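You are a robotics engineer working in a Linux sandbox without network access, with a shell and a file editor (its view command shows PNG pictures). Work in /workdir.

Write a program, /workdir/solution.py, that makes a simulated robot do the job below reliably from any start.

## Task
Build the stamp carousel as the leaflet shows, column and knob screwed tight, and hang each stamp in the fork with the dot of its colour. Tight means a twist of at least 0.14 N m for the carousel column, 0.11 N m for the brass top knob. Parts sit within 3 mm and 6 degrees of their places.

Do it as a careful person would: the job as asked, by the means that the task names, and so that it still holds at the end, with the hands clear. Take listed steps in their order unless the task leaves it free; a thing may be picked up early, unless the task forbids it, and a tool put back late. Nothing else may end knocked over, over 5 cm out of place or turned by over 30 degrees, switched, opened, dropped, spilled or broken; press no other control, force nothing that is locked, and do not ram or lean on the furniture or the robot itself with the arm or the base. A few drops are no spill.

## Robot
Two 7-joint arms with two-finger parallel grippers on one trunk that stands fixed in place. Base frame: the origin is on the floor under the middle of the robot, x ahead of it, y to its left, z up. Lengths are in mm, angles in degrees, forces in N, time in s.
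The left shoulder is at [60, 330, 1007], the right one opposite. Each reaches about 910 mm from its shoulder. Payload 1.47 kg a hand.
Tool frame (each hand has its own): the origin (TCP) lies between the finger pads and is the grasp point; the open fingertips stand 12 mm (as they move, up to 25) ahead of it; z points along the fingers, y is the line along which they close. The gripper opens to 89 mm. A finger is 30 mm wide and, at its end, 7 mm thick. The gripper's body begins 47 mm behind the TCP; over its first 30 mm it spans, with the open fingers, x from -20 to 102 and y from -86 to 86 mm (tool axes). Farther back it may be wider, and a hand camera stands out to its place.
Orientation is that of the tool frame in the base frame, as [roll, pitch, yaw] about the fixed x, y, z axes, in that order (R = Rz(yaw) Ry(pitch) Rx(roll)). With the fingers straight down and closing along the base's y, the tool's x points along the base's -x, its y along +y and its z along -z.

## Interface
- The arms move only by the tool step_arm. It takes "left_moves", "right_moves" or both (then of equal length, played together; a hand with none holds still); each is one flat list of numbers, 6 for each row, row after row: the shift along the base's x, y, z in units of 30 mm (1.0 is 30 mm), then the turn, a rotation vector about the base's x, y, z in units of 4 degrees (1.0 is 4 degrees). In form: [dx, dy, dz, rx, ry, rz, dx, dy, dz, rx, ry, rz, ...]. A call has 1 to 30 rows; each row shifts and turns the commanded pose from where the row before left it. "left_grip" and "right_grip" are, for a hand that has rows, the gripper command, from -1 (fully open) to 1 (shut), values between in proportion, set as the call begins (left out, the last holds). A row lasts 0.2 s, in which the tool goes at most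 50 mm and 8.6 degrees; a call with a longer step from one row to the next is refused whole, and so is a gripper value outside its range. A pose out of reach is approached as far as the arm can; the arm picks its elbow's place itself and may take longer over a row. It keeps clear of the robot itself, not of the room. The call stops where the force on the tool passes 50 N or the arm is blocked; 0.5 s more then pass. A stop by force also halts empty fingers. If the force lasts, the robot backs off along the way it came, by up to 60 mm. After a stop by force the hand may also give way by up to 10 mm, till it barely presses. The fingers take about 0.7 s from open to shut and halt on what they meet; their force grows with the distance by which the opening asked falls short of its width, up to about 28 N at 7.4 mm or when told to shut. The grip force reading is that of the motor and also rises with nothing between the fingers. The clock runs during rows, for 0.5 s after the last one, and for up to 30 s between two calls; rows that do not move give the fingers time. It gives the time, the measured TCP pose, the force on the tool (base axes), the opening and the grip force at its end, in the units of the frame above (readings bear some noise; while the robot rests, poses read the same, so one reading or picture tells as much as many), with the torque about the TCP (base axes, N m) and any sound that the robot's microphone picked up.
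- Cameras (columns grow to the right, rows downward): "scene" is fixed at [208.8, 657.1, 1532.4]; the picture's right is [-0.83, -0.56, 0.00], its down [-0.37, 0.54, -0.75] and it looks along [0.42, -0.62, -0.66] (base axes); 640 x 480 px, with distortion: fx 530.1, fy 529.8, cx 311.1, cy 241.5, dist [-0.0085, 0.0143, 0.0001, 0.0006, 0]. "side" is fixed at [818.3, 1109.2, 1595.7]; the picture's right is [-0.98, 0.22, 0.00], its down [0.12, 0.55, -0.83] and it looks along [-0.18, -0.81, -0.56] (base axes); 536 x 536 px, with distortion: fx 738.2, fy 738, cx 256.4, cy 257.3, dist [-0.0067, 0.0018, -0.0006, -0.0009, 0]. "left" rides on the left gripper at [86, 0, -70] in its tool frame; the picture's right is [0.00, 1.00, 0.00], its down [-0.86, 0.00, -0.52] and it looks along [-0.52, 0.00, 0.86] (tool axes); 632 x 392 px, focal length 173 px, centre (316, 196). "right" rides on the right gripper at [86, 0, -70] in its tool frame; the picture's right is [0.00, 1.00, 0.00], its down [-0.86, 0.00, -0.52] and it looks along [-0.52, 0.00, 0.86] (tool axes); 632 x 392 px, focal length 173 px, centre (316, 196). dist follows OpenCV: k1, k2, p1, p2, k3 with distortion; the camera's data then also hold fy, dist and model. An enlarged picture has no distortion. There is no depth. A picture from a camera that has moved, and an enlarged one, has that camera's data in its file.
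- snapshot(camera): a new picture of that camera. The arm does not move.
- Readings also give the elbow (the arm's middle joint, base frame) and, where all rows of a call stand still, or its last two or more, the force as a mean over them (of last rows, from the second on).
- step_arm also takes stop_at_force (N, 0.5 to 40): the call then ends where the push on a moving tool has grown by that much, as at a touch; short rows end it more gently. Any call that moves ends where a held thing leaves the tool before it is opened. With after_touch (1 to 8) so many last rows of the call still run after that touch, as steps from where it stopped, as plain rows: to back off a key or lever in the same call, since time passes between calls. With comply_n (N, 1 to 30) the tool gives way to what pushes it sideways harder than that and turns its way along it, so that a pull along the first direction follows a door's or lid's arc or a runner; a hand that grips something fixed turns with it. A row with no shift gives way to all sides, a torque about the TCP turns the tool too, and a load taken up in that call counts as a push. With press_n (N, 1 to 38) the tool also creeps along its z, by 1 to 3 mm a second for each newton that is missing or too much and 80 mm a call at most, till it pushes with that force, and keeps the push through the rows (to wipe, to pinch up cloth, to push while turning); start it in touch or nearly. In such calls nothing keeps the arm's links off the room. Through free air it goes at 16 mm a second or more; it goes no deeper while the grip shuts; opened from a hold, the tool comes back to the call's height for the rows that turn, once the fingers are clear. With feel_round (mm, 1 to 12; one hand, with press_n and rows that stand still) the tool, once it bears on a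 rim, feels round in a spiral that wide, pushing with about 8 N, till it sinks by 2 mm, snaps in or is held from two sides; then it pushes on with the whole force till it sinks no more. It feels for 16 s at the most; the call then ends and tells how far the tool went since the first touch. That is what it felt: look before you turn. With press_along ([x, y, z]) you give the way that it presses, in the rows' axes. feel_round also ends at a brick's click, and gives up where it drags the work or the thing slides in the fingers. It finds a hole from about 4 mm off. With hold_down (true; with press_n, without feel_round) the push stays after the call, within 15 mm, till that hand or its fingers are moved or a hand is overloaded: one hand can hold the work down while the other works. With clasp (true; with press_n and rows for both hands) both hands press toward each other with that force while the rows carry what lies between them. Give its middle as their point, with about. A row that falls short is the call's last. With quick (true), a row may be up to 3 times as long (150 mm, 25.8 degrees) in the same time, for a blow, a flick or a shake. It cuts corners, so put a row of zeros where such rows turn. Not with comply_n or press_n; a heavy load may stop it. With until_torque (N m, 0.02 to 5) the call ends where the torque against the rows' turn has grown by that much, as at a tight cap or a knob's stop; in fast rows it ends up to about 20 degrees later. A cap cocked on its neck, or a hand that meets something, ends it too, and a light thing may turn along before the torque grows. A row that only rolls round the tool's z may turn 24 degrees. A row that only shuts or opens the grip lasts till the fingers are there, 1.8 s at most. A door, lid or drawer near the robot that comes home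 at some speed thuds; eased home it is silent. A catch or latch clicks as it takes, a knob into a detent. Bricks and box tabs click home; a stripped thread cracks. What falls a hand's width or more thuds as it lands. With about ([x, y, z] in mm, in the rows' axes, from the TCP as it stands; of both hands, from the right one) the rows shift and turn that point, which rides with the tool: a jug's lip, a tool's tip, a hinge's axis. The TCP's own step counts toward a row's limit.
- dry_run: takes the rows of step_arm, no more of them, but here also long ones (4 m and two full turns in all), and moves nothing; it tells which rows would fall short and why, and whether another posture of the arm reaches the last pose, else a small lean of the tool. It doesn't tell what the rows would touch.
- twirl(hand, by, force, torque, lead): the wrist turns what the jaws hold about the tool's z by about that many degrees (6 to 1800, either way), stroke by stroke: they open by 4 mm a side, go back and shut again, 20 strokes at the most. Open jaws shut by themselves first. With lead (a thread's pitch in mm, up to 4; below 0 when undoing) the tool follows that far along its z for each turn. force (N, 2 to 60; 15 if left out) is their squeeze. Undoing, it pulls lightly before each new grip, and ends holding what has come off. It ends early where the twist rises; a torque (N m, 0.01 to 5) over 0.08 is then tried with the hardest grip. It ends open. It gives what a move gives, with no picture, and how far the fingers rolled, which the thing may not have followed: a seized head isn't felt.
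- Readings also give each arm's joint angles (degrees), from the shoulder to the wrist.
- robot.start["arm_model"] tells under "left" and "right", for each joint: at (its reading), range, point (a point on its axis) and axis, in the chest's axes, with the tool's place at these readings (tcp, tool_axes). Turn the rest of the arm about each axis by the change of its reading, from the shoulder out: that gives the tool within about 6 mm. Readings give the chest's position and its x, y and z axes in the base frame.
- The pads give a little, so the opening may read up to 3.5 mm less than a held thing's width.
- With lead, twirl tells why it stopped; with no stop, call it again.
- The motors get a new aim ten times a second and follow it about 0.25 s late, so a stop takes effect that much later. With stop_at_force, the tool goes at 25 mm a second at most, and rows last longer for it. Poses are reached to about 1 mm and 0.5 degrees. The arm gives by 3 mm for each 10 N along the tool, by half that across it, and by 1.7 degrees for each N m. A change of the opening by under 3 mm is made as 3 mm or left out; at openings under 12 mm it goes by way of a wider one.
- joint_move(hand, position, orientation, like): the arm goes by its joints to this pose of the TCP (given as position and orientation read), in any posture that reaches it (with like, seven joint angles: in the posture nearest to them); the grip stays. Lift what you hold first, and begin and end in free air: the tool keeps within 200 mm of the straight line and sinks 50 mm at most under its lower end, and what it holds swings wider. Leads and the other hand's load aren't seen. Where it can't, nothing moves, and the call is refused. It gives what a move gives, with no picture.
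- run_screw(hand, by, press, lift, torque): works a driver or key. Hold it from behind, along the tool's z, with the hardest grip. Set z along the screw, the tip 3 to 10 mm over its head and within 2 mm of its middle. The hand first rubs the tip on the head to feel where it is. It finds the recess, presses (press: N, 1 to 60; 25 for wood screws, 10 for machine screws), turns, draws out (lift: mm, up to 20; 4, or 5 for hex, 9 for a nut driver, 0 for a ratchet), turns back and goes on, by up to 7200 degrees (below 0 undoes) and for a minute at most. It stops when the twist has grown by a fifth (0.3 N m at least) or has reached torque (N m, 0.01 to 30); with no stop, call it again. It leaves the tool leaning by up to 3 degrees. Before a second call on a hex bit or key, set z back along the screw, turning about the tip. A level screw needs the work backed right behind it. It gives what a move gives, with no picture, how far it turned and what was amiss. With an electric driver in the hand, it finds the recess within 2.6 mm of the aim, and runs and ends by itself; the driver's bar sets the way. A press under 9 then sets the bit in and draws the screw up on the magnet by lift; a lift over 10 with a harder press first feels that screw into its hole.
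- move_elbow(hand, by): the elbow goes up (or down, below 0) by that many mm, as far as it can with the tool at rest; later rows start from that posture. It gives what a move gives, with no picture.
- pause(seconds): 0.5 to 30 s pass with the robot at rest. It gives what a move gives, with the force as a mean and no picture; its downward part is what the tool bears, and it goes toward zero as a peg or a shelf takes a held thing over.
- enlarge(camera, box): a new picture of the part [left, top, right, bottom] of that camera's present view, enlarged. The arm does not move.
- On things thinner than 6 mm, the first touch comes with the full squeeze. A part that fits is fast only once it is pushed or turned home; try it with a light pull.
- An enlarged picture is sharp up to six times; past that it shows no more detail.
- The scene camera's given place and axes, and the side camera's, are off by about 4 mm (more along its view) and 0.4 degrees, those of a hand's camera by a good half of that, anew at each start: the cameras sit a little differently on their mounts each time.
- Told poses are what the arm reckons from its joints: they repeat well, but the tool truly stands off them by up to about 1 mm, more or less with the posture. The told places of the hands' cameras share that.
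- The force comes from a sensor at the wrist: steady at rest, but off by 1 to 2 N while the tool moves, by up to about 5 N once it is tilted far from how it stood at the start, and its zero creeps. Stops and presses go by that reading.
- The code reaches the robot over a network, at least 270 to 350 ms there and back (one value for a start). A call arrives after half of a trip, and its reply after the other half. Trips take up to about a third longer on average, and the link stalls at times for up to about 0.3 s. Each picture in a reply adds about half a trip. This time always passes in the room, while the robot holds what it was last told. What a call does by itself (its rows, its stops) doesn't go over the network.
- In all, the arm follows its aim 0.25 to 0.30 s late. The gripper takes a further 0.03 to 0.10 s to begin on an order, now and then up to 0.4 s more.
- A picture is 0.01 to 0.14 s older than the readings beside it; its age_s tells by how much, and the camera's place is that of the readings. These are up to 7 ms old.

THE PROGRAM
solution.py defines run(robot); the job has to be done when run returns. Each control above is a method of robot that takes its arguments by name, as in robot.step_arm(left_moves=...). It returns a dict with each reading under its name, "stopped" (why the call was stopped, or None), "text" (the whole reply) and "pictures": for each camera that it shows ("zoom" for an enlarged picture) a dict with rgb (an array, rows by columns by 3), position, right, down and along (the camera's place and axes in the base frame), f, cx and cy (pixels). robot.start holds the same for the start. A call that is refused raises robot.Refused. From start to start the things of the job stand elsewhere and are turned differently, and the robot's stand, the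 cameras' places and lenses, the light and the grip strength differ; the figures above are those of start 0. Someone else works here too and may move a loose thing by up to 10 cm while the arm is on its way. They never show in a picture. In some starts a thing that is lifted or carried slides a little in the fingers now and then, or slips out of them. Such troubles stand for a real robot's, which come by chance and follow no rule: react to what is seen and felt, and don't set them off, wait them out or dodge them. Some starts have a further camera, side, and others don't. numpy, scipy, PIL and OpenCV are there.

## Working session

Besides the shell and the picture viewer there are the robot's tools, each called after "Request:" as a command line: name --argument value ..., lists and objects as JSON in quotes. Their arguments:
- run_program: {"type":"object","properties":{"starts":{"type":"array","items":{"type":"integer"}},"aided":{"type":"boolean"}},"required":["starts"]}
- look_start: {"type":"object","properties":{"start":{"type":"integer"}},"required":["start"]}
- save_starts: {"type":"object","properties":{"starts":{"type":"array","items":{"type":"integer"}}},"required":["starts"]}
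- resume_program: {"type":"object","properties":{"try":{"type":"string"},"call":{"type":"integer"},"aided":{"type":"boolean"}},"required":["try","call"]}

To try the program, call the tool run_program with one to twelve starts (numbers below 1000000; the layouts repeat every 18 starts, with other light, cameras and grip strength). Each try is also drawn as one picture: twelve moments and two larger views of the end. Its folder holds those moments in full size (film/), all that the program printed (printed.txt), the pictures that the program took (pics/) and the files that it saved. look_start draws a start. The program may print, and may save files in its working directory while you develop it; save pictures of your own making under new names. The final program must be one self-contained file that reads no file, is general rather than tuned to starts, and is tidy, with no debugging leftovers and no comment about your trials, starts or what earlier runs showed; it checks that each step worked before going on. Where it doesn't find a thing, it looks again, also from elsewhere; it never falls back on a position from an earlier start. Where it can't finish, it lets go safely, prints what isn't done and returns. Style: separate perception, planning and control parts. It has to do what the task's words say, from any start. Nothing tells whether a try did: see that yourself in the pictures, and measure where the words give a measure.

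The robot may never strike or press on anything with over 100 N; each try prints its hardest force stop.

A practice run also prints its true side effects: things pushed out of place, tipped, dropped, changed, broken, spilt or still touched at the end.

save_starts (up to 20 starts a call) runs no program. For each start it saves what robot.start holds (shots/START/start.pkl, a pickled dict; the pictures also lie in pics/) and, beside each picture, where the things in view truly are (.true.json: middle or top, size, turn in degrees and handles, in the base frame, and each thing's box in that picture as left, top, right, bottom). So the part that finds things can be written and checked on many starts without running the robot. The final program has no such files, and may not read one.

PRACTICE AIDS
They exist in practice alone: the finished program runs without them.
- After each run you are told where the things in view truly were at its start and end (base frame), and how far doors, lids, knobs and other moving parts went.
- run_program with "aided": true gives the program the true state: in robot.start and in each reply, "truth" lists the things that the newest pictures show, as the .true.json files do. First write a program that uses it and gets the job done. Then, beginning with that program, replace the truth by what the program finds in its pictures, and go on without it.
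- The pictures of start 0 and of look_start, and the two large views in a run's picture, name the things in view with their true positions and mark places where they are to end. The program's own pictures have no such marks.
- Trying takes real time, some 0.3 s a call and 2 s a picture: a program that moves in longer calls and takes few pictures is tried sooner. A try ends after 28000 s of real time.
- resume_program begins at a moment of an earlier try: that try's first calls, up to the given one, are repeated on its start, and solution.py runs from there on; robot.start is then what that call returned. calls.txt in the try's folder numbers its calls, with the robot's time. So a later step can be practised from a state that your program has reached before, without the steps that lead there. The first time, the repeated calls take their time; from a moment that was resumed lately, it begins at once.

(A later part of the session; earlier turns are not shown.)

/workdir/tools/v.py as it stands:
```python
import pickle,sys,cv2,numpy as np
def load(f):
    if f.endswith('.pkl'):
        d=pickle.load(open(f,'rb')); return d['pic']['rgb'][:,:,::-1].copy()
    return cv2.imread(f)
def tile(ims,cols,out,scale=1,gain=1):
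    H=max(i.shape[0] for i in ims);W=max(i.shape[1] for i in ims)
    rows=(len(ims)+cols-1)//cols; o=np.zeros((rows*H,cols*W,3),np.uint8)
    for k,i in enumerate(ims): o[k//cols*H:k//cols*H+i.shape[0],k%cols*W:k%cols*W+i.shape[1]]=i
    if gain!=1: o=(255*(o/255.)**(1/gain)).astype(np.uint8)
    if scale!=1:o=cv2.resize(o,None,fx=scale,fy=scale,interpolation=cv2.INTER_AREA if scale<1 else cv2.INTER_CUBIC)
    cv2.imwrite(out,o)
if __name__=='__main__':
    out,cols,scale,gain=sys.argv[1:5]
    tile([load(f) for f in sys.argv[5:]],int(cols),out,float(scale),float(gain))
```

```bash
cd /workdir && cat src/p5_job.py
```

```text
# ======================================================================================
# The job
# ======================================================================================

SURVEY = {"right": [(470, -60, 1120, 0, 35), (450, -330, 1120, 0, 35)],
          "left": [(450, 330, 1120, 0, 35), (470, 60, 1120, 0, 35)]}
SECOND_SURVEY = {"right": [(560, -230, 1120, 0, 35), (370, -130, 1120, 0, 35), (400, -470, 1120, 0, 35)],
                 "left": [(400, 470, 1120, 0, 35), (370, 130, 1120, 0, 35), (560, 230, 1120, 0, 35)]}
SURVEY_BOX = (96, 0, 536, 273)
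PARKED = {"left": (400, 500, 1130, 25, 0), "right": (400, -500, 1130, -25, 0)}
FOUND = 0.38                    # the least match at which a part counts as seen
THREADS = {"column": (1.25, 0.14, 8.5), "knob": (1.0, 0.11, 5.0)}   # lead, least twist, free drop


def extent(part, pose, margin=0.0):
    """Points that span a part at this pose, for framing a picture."""
    corners = carry(pose, np.concatenate([solid.corners for solid in part.marks]))
    return np.concatenate([corners + margin * heading(angle) for angle in (0, 90, 180, 270)])


class Job:
    def __init__(self, robot):
        readings = dict(robot.start)
        self.arms = {hand: Arm(robot, hand, readings) for hand in SHOULDERS}
        self.arm = None
        self.scene = Scene()
        self.chance = np.random.default_rng(0)
        self.failures = 0       # in the step at hand; plans are varied the more, the more there were

    # ---- getting about ----

    def travel(self, goal):
        arm = self.arm
        route = plan_route(self.scene, arm.hand, arm.q, np.asarray(goal, float), arm.opening, arm.load)
        arm.follow(route, 28.0 if arm.load else 36.0)

    def park(self):
        if self.arm:
            self.travel(PARKED[self.arm.hand])
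            self.arm = None

    def use(self, hand):
        """One arm works at a time; the other waits at its side."""
        if self.arm is not self.arms[hand]:
            self.park()
            self.arm = self.arms[hand]
        return self.arm

    # ---- finding and measuring ----

    def survey(self, poses):
        pictures = []
        for hand in sorted(poses, key=lambda name: self.arms[name] is not self.arm):
            arm = self.use(hand)
            for q in poses[hand]:
                self.travel(q)
                pictures.append(arm.picture(box=SURVEY_BOX))
            if not self.scene.is_surveyed:
                learn_table_tint(pictures[-len(poses[hand]):])
        return pictures

    def calibrate(self, hand):
        """Find how the hand's camera sits on its mount, from views of the foot with the hand turned."""
        arm, scene, pictures = self.use(hand), self.scene, []
        toward = bearing(hand, scene.foot.place)
        for turn, tilt, distance, sight in ((0, 30, 270, (-14, 20)), (0, 30, 370, (-26, -20)), (-110, 0, 270, None),
                                            (0, 0, 270, (0, 0)), (110, 0, 270, None)):
            wish = (0, 0, 0, toward + turn, tilt)
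            self.travel(plan_viewpoint(scene, hand, arm.view, scene.foot, wish, distance, sight=sight))
            pictures.append(arm.picture(extent(scene.foot, scene.foot.pose, 14)))
        look = Look(scene, scene.foot, pictures)
        for reach in (10.0, 2.0):
            pose = look.fit(scene.foot.pose, (8, 8, 1, 0, 0, 0), reach=reach, mount=(3, 3, 4, 0.3, 0.3, 0.3))
            scene.foot.pose = frame(pose[:3, 3] * (1, 1, 0) + TABLE * UP)
        if min(Look(scene, scene.foot, [picture]).match(pose, slack=1.0, marks=True)[0] for picture in pictures) < FOUND:
            arm.camera.error = np.eye(4)
            raise Trouble("the views of the foot don't agree")

    def take_stock(self):
        scene = self.scene
        for hand in SHOULDERS:
            self.use(hand)
            self.arm.move(np.r_[self.arm.q[:2], 1130, self.arm.q[3:]])
        pictures = self.survey(SURVEY) + (self.survey(SECOND_SURVEY) if self.failures else [])
        scene.leaflet.pose = find_leaflet(scene, pictures)
        if scene.leaflet.pose is None or not self.spot(scene.foot, pictures, WORK_AREA):
            raise Trouble("the leaflet or the foot was not found")
        for hand in sorted(SHOULDERS, key=lambda name: self.arms[name] is not self.arm):
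            self.calibrate(hand)
        missing = [part for part in scene.parts[2:] if not self.spot(part, pictures, WORK_AREA)]
        if missing:
            more = self.survey(SECOND_SURVEY)
            for part in missing:
                self.spot(part, more, WORK_AREA)
        places = [part.place for part in scene.placed(without=[scene.leaflet])]
        scene.table_span, scene.is_surveyed = (np.min(places, 0), np.max(places, 0)), True

    def spot(self, part, pictures, area, least=FOUND):
        """Look for a part standing in an area of the table, and note what is seen of it."""
        scene = self.scene
        score, pose = find_upright(scene, part, pictures, area)
        if score < least:
            return False
        self.note(part, pose, pictures)
        return True

    def note(self, part, pose, pictures):
        """Take over a new pose, keeping track of the label's side and the forks' colours."""
        scene, before = self.scene, part.pose
        if part in scene.stamps:
            if before is not None and abs(wrap(yaw_of(pose) - yaw_of(before))) > 90:
                pose = pose @ frame(yaw=180)
            if before is None or abs(wrap(yaw_of(pose) - yaw_of(before))) > 30:
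                part.label = 0.0
            part.label += label_evidence(scene, part, pictures, pose)
            if part.label < 0:
                pose, part.label = pose @ frame(yaw=180), -part.label
        part.pose = pose
        if part is scene.wheel:
            if before is not None:
                part.pose = pose @ frame(yaw=60 * round(float(wrap(yaw_of(before) - yaw_of(pose))) / 60))
            scene.forks = read_dots(scene, pictures)[0]

    def look_at(self, part, distance, margin, wish=None):
        """A picture of a part from a good viewpoint."""
        arm = self.arm
        tilts = None if arm.load else (0, 15, 30)
        wish = arm.q if wish is None else wish
        self.travel(plan_viewpoint(self.scene, arm.hand, arm.view, part, wish, distance, tilts))
        return arm.picture(extent(part, part.pose, margin))

    def nearest_arm(self, part):
        spans = {hand: np.linalg.norm(part.place - SHOULDERS[hand]) - 80 * (self.arms[hand] is self.arm)
                 for hand in SHOULDERS}
        return self.use(min(spans, key=spans.get))

    def find(self, part):
        """Look for a part round where it was, then all over the table."""
        if part.pose is not None:
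            arm = self.nearest_arm(part)
            arm.open(89)
            toward = bearing(arm.hand, part.place)
            pictures = [self.look_at(part, 300, 130, (0, 0, 0, toward + turn, 15)) for turn in (-40, 40)]
            if self.spot(part, pictures, around(part.place, 135), FOUND + 0.1):
                return
        part.pose, pictures = None, []
        for poses in (SURVEY, SECOND_SURVEY):
            pictures += self.survey(poses)
            if self.spot(part, pictures, WORK_AREA):
                return
        raise Trouble("the %s was not found" % part.name)

    def read_label(self, stamp):
        """Look at a stamp's long side until it is clear which one bears the label."""
        arm = self.nearest_arm(stamp)
        for _ in range(2):
            if stamp.label > 0.5:
                return
            self.travel(plan_label_view(self.scene, arm.hand, arm.view, stamp))
            if not self.spot(stamp, [arm.picture(extent(stamp, stamp.pose, 25))], around(stamp.place, 15)):
                self.find(stamp)

    def moved_things(self):
        """The loose parts in plain view that are not where they were."""
        picture, scene, moved = self.arm.picture(), self.scene, []
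        for part in scene.placed(without=[scene.leaflet]):
            if not part.mounted and not (part is scene.foot and scene.column.mounted):
                look = Look(scene, part, [picture])
                points = carry(part.pose, part.skin)
                in_view = picture.shows(look.covers[0], points).mean() > 0.8 and picture.scale(part.place) > 0.6
                if in_view and look.match(part.pose, grid(4.5, 1.5)).max() < 0.2:
                    moved.append(part)
        return moved

    def measure_load(self, picture):
        """See how the part sits in the fingers now."""
        arm = self.arm
        part, grasp = arm.load
        look = Look(self.scene, part, [picture])
        pivot = picture.tool @ frame(carry(grasp, (0, 0, part.grip_height)))
        spin = 3.0 if len(part.yaws) > 1 else 0.0
        pose = look.fit(picture.tool @ grasp, (1.0, 0.3, 1.0, 0.3, 1.0, spin), pivot, reach=2.5)
        arm.load = (part, inverse(picture.tool) @ pose)

    def measure_base(self, base, wish, turns):
        """Measure the foot or the mounted wheel from close by; all that is on it goes along."""
        scene = self.scene
        distance = 190 if base is scene.foot else 150
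        pictures = [self.look_at(base, distance, 12, wish + (0, 0, 0, turn, 0)) for turn in turns]
        look = Look(scene, base, pictures)
        score, pose = best_turn(look, base.pose, (0,) if base is scene.foot else range(-24, 25, 4), grid(6, 1.5), marks=True)
        pose = look.fit(pose, (3, 3, 1, 0, 0, 0 if base is scene.foot else 3), reach=2.5)
        if look.match(pose, marks=True)[0] < FOUND:
            raise Trouble("the %s is not where it was" % base.name)
        self.move_carousel(base, pose)

    def move_carousel(self, base, pose):
        scene = self.scene
        change = pose @ inverse(base.pose)
        for part in scene.placed():
            if part.mounted or part is scene.foot:
                part.pose = change @ part.pose

    # ---- taking and putting ----

    def pick(self, part, plan):
        """Take the part. Returns False, with the hand empty, if things stand otherwise than planned."""
        arm, scene = self.use(plan.hand), self.scene
        grasp, planned = grasp_frame(part, plan.lean, plan.spin), part.pose
        arm.open(opening_for(part))
        self.travel(raised(holding_pose(part, planned, grasp), hover_for(part)))
        moved = [other for other in self.moved_things() if other is not part]
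        if not self.spot(part, [arm.picture(extent(part, planned, 14))], around(part.place, 12), FOUND + 0.07):
            moved.append(part)
        for other in moved:
            self.find(other)
        if moved or np.linalg.norm(part.place - planned[:3, 3]) > 6 or abs(wrap(yaw_of(part.pose) - yaw_of(planned))) > 9:
            return False
        goal = holding_pose(part, part.pose, grasp)
        arm.move(raised(goal, hover_for(part) - 20))
        if arm.feel(goal, 4.0, 5.0):
            arm.move(raised(arm.q, hover_for(part)))
            self.find(part)
            raise Trouble("the fingers met something on the way to the " + part.name)
        arm.settle(goal, 0.35)
        grasp = inverse(arm.tool) @ part.pose
        grasp = frame((0, -carry(grasp, (0, 0, part.grip_height))[1], 0)) @ grasp
        arm.set_fingers(0)
        if abs(arm.opening - part.width) > 3.5:
            arm.open(opening_for(part))
            arm.move(raised(goal, hover_for(part)))
            self.find(part)
            raise Trouble("the grip on the %s failed" % part.name)
        arm.load, part.pose = (part, grasp), None
        arm.move(within_reach(arm.hand, [raised(goal, 25)])[0], 12.0)
        return True

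    def release(self, part):
        """Open the fingers, note where the part stays, and rise clear of it."""
        arm = self.arm
        part.pose = arm.tool @ arm.load[1]
        arm.open(opening_for(part))
        arm.move(within_reach(arm.hand, [raised(arm.q, hover_for(part) - 10)])[0])

    def set_down(self, target):
        arm = self.arm
        part = arm.load[0]
        self.travel(raised(holding_pose(part, target, arm.load[1]), 25))
        self.measure_load(arm.picture(extent(part, arm.tool @ arm.load[1], 12)))
        goal = holding_pose(part, target, arm.load[1])
        if arm.feel(raised(goal, 4), 3.0, 4.0) or not arm.feel(raised(goal, -4), 2.5):
            raise Trouble("the table was not felt where it should be")
        self.release(part)
        part.pose = frame(part.place * (1, 1, 0) + TABLE * UP, yaw_of(part.pose))

    def fetch(self, part, turn_costs, aside=False):
        """Get the part into a hand that can mount it, by way of the table if need be. Returns its target."""
        for _ in range(7):
            if part.pose is None:
                self.find(part)
            if part in self.scene.stamps and part.label <= 0.5:
                self.read_label(part)
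            bias = self.chance.uniform(0, 3 * self.failures, (2, len(LEANS), len(SPINS)))
            bias += np.array([self.arms[hand] is not self.arm for hand in SHOULDERS])[:, None, None]
            plan = plan_transfer(self.scene, part, turn_costs, bias, aside)
            if self.pick(part, plan):
                if plan.is_final:
                    return plan.target
                self.set_down(plan.target)
                if aside:
                    return None
        raise Trouble("the %s could not be taken" % part.name)

    # ---- the leaflet's steps ----

    def thread_on(self, part, base, above, rim, step):
        """Lower the held part onto its peg: the top of the peg and the rim that it can catch on lie so
        high over its seat. Where it does catch, it is lifted and tried a step aside."""
        arm, scene = self.arm, self.scene
        yaw = yaw_of(self.fetch(part, wheel_turn_costs(scene) if part is scene.wheel else np.zeros(len(SPINS))))
        arm = self.arm
        self.measure_base(base, holding_pose(part, scene.seat(part) @ frame(yaw=yaw), arm.load[1]), (60, -30))
        seat = scene.seat(part) @ frame(yaw=yaw)
        self.travel(raised(holding_pose(part, seat, arm.load[1]), above + 8))
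        self.measure_load(arm.picture(extent(part, arm.tool @ arm.load[1], 10)))
        goal = holding_pose(part, seat, arm.load[1])
        arm.settle(raised(goal, above + 4))
        if rim < above:
            arm.feel(raised(goal, rim + 2.5), 3.0, 2.0)
        for offset in poke_pattern(step, 3):
            aim = shifted(goal, offset)
            arm.settle(raised(aim, rim + 2), 0.15)
            arm.feel(raised(aim, rim - 4), 3.0)
            if arm.q[2] < goal[2] + rim - 2.5:
                arm.feel(raised(aim, -3), 3.0, 1.5)
                return arm.q[2] - goal[2]
            arm.play([raised(arm.q, 3)], rests=0)
        raise Trouble("the %s would not go on" % part.name)

    def start_thread(self, part):
        base, above = (self.scene.foot, 14.0) if part is self.scene.column else (self.scene.wheel, 11.0)
        height = self.thread_on(part, base, above, above, 1.0)
        part.pose, part.mounted = self.scene.seat(part) @ frame(height * UP), True
        self.arm.open(part.width + 10)

    def screw(self, part):
        scene = self.scene
        lead, least, _ = THREADS[part.name]
        hand, q = plan_screwing(scene, part, self.arm.hand)
        arm = self.use(hand)
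        arm.settle(np.r_[q[:3], arm.q[3], 0])
        for _ in range(6):
            reply = arm.call("twirl", hand=hand, by=720, force=25, torque=least + 0.06, lead=lead)
            if reply["stopped"]:
                break
        part.pose = scene.seat(part)
        twist = self.tighten(part, least + 0.06)
        arm.open(opening_for(part))
        arm.move(within_reach(hand, [raised(arm.q, hover_for(part) - 15)])[0])
        if twist < least + 0.015:
            raise Trouble("the %s took a twist of only %.2f N m" % (part.name, twist))

    def tighten(self, part, aim):
        """Turn on with the hardest grip until the wrist feels the twist aimed at. Returns the most felt."""
        arm = self.arm
        arm.open(part.width + 10)
        q = plan_screwing(self.scene, part, arm.hand)[1]
        arm.move(np.r_[arm.q[:3], arm.q[3] + (q[3] + 20 - arm.q[3]) / 2, 0])
        arm.move(q + (0, 0, 0, 20, 0))
        arm.settle(q + (0, 0, 0, 20, 0))
        slack, most = arm.twist(), 0.0
        arm.set_fingers(0)
        for _ in range(16):
            arm.call("step_arm", **{arm.hand + "_moves": [0, 0, 0, 0, 0, -2.5 / 4] + STILL * 2})
            most = max(most, abs(arm.twist() - slack))
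            if most >= aim:
                break
        return most

    def clear_foot(self):
        """Move away what the wheel would overhang or crowd."""
        scene = self.scene
        for part in [scene.knob, *scene.stamps]:
            if part.pose is not None and np.linalg.norm(part.place - scene.foot.place) < 132:
                self.fetch(part, None, aside=True)

    def mount_wheel(self):
        scene = self.scene
        height = self.thread_on(scene.wheel, scene.foot, 33.0, 22.0, 0.55)
        if height > 2.5:
            raise Trouble("the wheel jams on the pin")
        self.release(scene.wheel)
        scene.wheel.pose, scene.wheel.mounted = scene.seat(scene.wheel) @ frame(yaw=yaw_of(scene.wheel.pose)), True

    def hang(self, stamp):
        scene = self.scene
        self.fetch(stamp, np.where(SPINS == 0, 0, np.inf))
        arm = self.arm
        self.measure_base(scene.wheel, holding_pose(stamp, scene.seat(stamp), arm.load[1]), (0,))
        self.measure_load(arm.picture(extent(stamp, arm.tool @ arm.load[1], 12)))
        seat = scene.seat(stamp)
        goal = holding_pose(stamp, seat, arm.load[1])
        entry = shifted(goal, entry_shift(scene, seat))
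        self.travel(entry)
        arm.settle(entry)
        if arm.feel(raised(goal, ENTRY_LIFT), 3.0, 3.0):
            arm.move(entry, 8.0)
            raise Trouble("the %s met something on its way into the fork" % stamp.name)
        arm.feel(raised(goal, -3), 2.5)
        self.release(stamp)
        stamp.pose, stamp.mounted = seat, True

    # ---- the whole ----

    def attempt(self, step, *arguments, tries=4):
        for self.failures in range(tries):
            try:
                return step(*arguments)
            except Trouble as trouble:
                print("trouble:", trouble)
                if self.failures == tries - 1:
                    raise
                self.free_hand()

    def free_hand(self):
        """Put back on the table whatever is still held."""
        arm = self.arm
        if arm and arm.load:
            arm.move(within_reach(arm.hand, [raised(arm.q, 20)])[0], 10.0)
            self.set_down(plan_rest(self.scene, arm.hand, *arm.load))

    def build(self):
        scene = self.scene
        self.attempt(self.take_stock)
        self.attempt(self.start_thread, scene.column)
        self.attempt(self.screw, scene.column)
        self.attempt(self.clear_foot)
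        self.attempt(self.mount_wheel)
        self.attempt(self.start_thread, scene.knob)
        self.attempt(self.screw, scene.knob)
        for stamp in scene.stamps:
            self.attempt(self.hang, stamp)
        self.park()


def run(robot):
    job = Job(robot)
    try:
        job.build()
    except Trouble as trouble:
        print("not done:", trouble)
```

```bash
cd /workdir && cat dev/d1.py dev/off.py dev/t9.py dev/t4.py; cat dev/d2.py; ls runs | tail -30
```

```text
# ---- data collection ----
import pickle, traceback
_TN={'leaflet':'stamp carousel leaflet','foot':'iron carousel foot','wheel':'carousel wheel','column':'carousel column','knob':'brass top knob'}
_T={}; _D=[]; _tag=['']
_call=Arm.call
def _c(s,control,**k):
    r=_call(s,control,**k)
    for t in r.get('truth') or []: _T[t['name']]=t
    return r
Arm.call=_c
_pi=Picture.__init__
def _pinit(s,camera,data,opening,load=None):
    _pi(s,camera,data,opening,load); d=dict(data); d['rgb']=cv2.imencode('.png',data['rgb'])[1]
    _D.append(dict(tag=_tag[0],hand=_J.arm.hand,data=d,opening=opening,truth=dict(_T)))
Picture.__init__=_pinit
def run(robot):
    global _J
    _J=job=Job(robot); S=job.scene
    for t in robot.start['truth']: _T[t['name']]=t
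    try:
        for hand in SHOULDERS:
            job.use(hand); job.arm.move(np.r_[job.arm.q[:2],1130,job.arm.q[3:]])
        _tag[0]='survey'; pics=job.survey(SURVEY); S.leaflet.pose=find_leaflet(S,pics)
        for p in S.parts[1:]:
            t=_T[_TN.get(p.name,p.name.replace('stamp','office stamp'))]; p.pose=frame([*t['centre'][:2],800],t['yaw']+(30 if p is S.wheel else 0))
        S.is_surveyed=True
        for hand in('left','right'):
            arm=job.use(hand)
            for part,tag in((S.foot,'foot'),(S.wheel,'wheel')):
                toward=bearing(hand,part.place)
                if part is S.wheel and np.linalg.norm(part.place-SHOULDERS[hand])>800: continue
                views=((0,30,270,(-14,20)),(0,30,370,(-26,-20)),(-110,0,270,None),(0,0,270,(0,0)),(110,0,270,None),(60,0,200,(0,0)),(-60,0,190,None))
                for turn,tilt,distance,sight in views[:7 if part is S.foot else 5]:
                    try:
                        _tag[0]=tag; job.travel(plan_viewpoint(S,hand,arm.view,part,(0,0,0,toward+turn,tilt),distance-(0 if part is S.foot else 50),sight=sight)); arm.picture(extent(part,part.pose,14))
                    except Trouble as t: print(t)
            for part in(S.column,S.column,S.knob,S.stamps[5],S.stamps[1]):
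                c=table_costs(S,hand,part,part.pose)+job.chance.uniform(0,2,(5,24))
                if np.isfinite(c.min()):
                    i,j=np.unravel_index(c.argmin(),c.shape); arm.open(opening_for(part)); _tag[0]='hover '+part.name
                    try:
                        job.travel(raised(holding_pose(part,part.pose,grasp_frame(part,LEANS[i],SPINS[j])),hover_for(part))); arm.picture(extent(part,part.pose,14))
                    except Trouble as t: print(t)
            job.park()
    except Exception: print(traceback.format_exc()[-500:])
    pickle.dump(dict(D=_D,leaflet=S.leaflet.pose),open('D.pkl','wb'))
import sys,glob,pickle,time,importlib.util
sys.path[:0]=['tools']
src=''.join(open(f).read() for f in sorted(glob.glob('/workdir/src/p*.py')))
exec(compile(src,'sol','exec'),globals())
from v import tile
np.set_printoptions(precision=2,suppress=True,linewidth=200)
TN={'leaflet':'stamp carousel leaflet','foot':'iron carousel foot','wheel':'carousel wheel','column':'carousel column','knob':'brass top knob'}
def tname(p): return TN.get(p.name,p.name.replace('stamp','office stamp'))
def LP(f,cam,hand):
    d=pickle.load(open(f,'rb')); p=Picture(cam,d['pic'],d['state'][hand+'_width']); p.rgb=d['pic']['rgb']; return p
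def draw(pic,items,gain=1.4,cover=None):
    im=(255*(pic.rgb[:,:,::-1]/255.)**(1/gain)).astype(np.uint8).copy()
    if cover is not None: im[cover>4000]=im[cover>4000]//2+np.array([0,0,90],np.uint8)
    for solids,pose in items:
        rim,_=outline(pic,solids,pose,3.0)
        for p in pic.project(carry(pose,rim)): cv2.circle(im,(int(p[0]*16),int(p[1]*16)),10,(0,255,0),-1,cv2.LINE_AA,4)
    return im
def loadD(d):
    R=pickle.load(open(d+'/D.pkl','rb')); cams={h:Camera() for h in SHOULDERS}; out=[]
    for e in R['D']:
        data=dict(e['data']); data['rgb']=cv2.imdecode(data['rgb'],1); p=Picture(cams[e['hand']],data,e['opening']); p.rgb=data['rgb']; p.tag=e['tag']; p.hand=e['hand']; p.truth=e['truth']; out.append(p)
    for h in cams: learn_table_tint([p for p in out if p.hand==h and p.tag=='survey'])
    S=Scene(); S.leaflet.pose=R['leaflet']; T=out[-1].truth
    for p in S.parts[1:]: t=T[tname(p)]; p.pose=frame([*t['centre'][:2],800],t['yaw']+(30 if p is S.wheel else 0))
    S.is_surveyed=True
    return S,cams,out
def camstr(c): return '%s %s'%(c.error[:3,3],Rotation.from_matrix(c.error[:3,:3]).as_rotvec(degrees=True))
def loadC(d):
    S,cams,P=loadD(d); cal=pickle.load(open('dev/cal12.pkl','rb'))
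    for h in cams: cams[h].error=cal[d,h]
    return S,cams,P
exec(open('dev/off.py').read())
R={}; t0=time.time()
for d in sorted(glob.glob('runs/012_*')):
    S,cams,P=loadC(d); by={p.name:p for p in S.parts}
    for p in P:
        if p.tag.startswith('hover'):
            C=by[p.tag[6:]]; s,q=find_upright(S,C,[p],around(C.place+(1,-1,0),12)); look=Look(S,C,[p])
            G=grid(24,.75); G=G[np.linalg.norm(G,axis=1)>7]; f=look.clarity(C.pose,G).max()
            e=p.tool[:3,:3].T@(q[:3,3]-C.place); y=(yaw_of(q)-yaw_of(C.pose)+90)%180-90 if C in S.stamps else 0
            R.setdefault(p.tag,[]).append([np.linalg.norm(e),s,f,e[0],y])
    sv=[p for p in P if p.tag=='survey']
    for C in S.parts[1:]:
        t=C.pose; C.pose=None; s,q=find_upright(S,C,sv,WORK_AREA); C.pose=t
        m=60 if C is S.wheel else 180
        y=(yaw_of(q)-yaw_of(C.pose)+m/2)%m-m/2 if len(C.yaws)>1 and q is not None else 0
        R.setdefault('sv '+C.name,[]).append([np.linalg.norm(q[:3,3]-C.place) if q is not None else 99,s,0,0,y])
for k,v in R.items():
    v=np.array(v); print('%-18s'%k,len(v),'err',np.sort(v[:,0])[[len(v)//2,-2,-1]],'score min',np.sort(v[:,1])[:3],'false max',np.sort(v[:,2])[-2:],'bias x %.2f'%v[:,3].mean(),'yaw',np.sort(np.abs(v[:,4]))[-2:])
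print(time.time()-t0)
exec(open('dev/off.py').read())
import json
LEAF={}
for d in glob.glob('runs/010_*'): LEAF[int(d[-2:])%18]=pickle.load(open(d+'/T.pkl','rb'))
def scene_for(i,rng):
    T={}
    for f in glob.glob(f'shots/{i}/pics/*.true.json'):
        j=json.load(open(f)); 
        for t in (j if isinstance(j,list) else j.get('things',j.get('truth'))): T[t['name']]=t
    T.update(LEAF.get(i,{})); S=Scene()
    for p in S.parts[1:]: t=T[tname(p)]; p.pose=frame([*t['centre'][:2],800],t['yaw']); p.label=1
    tl=T.get(tname(S.leaflet))
    if tl: S.leaflet.pose=frame(np.array(tl['centre'])-96.5*heading(tl['yaw']+90)-[0,0,129],tl['yaw']+90,30)
    else: S.leaflet.pose=frame([max([p.place[0]+p.radius+15 for p in S.parts[1:] if abs(p.place[1]-S.foot.place[1])<210]),S.foot.place[1],804],0,30)
    S.forks=dict(zip(COLOURS,rng.permutation(6)*60.)); pl=[p.place for p in S.parts[1:]]; S.table_span=(np.min(pl,0),np.max(pl,0)); S.is_surveyed=True
    return S
if __name__=='__main__':
  for i in map(int,sys.argv[1:]):
    rng=np.random.default_rng(i); S=scene_for(i,rng); t0=time.time(); out='%d:'%i; Q={h:np.array(PARKED[h],float) for h in PARKED}; cur=[None]; worst=[99]
    def go(h,q,o,load=None):
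        if cur[0] not in(None,h): c=cur[0]; cur[0]=None; go(c,np.array(PARKED[c],float),45)
        cur[0]=h; r=plan_route(S,h,Q[h],q,o,load); Q[h]=r[-1]; worst[0]=min(worst[0],clearance(S,h,r,o,load).min())
    def do(p,tc,aside=False):
        global out
        out+=' '+p.name[:3]
        for _ in range(4):
            bias=np.zeros((2,5,24))+np.array([h!=cur[0] for h in SHOULDERS])[:,None,None]
            pl=plan_transfer(S,p,tc,bias,aside); g=grasp_frame(p,pl.lean,pl.spin); h=pl.hand; out+='%s%s%d'%('' if pl.is_final else '*',h[0].upper(),pl.lean)
            q=holding_pose(p,p.pose,g); go(h,raised(q,hover_for(p)),opening_for(p)); Q[h]=raised(unwound(h,q),25); p.pose=None; q=holding_pose(p,pl.target,g)
            if pl.is_final:
                b=S.wheel if S.wheel.mounted else S.foot
                go(h,plan_viewpoint(S,h,View(Camera(),np.eye(4),p.width,(p,g)),b,q,150 if b is S.wheel else 190),p.width,(p,g))
            go(h,shifted(q,entry_shift(S,pl.target)) if pl.is_final and p in S.stamps else raised(q,41 if p is S.wheel else 22),p.width,(p,g))
            p.pose=pl.target; p.mounted=pl.is_final; Q[h]=within_reach(h,[raised(unwound(h,q),hover_for(p)-10)])[0]
            if pl.is_final or aside: return
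    try:
        z=np.zeros(24); do(S.column,z); plan_screwing(S,S.column,cur[0])
        for p in [S.knob,*S.stamps]:
            if np.linalg.norm(p.place-S.foot.place)<132: do(p,None,True)
        do(S.wheel,wheel_turn_costs(S)); do(S.knob,z); plan_screwing(S,S.knob,cur[0])
        for p in S.stamps: do(p,np.where(SPINS==0,0,np.inf))
    except Trouble as t: out+=' TROUBLE '+str(t)
    print(out,'gap %.0f %.0fs'%(worst[0],time.time()-t0),flush=True)

def run(robot):
    np.set_printoptions(precision=2,suppress=True,linewidth=200)
    job=Job(robot); arm=job.use('left'); arm.move(np.r_[arm.q[:2],1130,arm.q[3:]]); job.travel((560,150,1020,10,0))
    f=open('log.txt','w'); q0=arm.q; cmd=np.zeros(3); rng=np.random.default_rng(1)
    def go(rows,tag,**k):
        nonlocal cmd
        rows=np.array(rows,float); cmd=cmd+rows.sum(0)
        r=arm.call('step_arm',left_moves=[v for x in rows for v in (*(x/30),0,0,0)],**k)
        print(tag,'cmd',cmd,'err',arm.q-q0-np.r_[cmd,0,0],r['time'],file=f); return arm.q-q0-np.r_[cmd,0,0]
    Z=[(0,0,0)]*2
    for i in range(8): go([(0.3,0,0)]+Z,'x.3')
    for name,n,size,kw in(('one3',1,3,{}),('one6',1,6,{}),('one12',1,12,{}),('six1',6,1,{}),('three2',3,2,{}),('two3',2,3,{}),('six1f',6,1,dict(stop_at_force=3)),('two3f',2,3,dict(stop_at_force=3)),('12x.5',12,.5,{})):
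        E=[]
        for i in range(6):
            s=rng.uniform(-.7,.7,2); go([(*s,n*size)],name+' up'); E.append(go([(0,0,-size)]*n+Z,name,**kw))
        print(name,'mean',np.mean(E,0),'sd',np.std(E,0))
009_start1
010_start18
010_start20
010_start21
010_start22
010_start23
010_start24
010_start27
010_start28
010_start31
010_start32
010_start33
010_start34
011_start1
011_start10
011_start3
011_start7
012_start36
012_start37
012_start38
012_start39
012_start40
012_start41
012_start43
012_start44
012_start46
012_start47
012_start50
012_start53
013_start36
```

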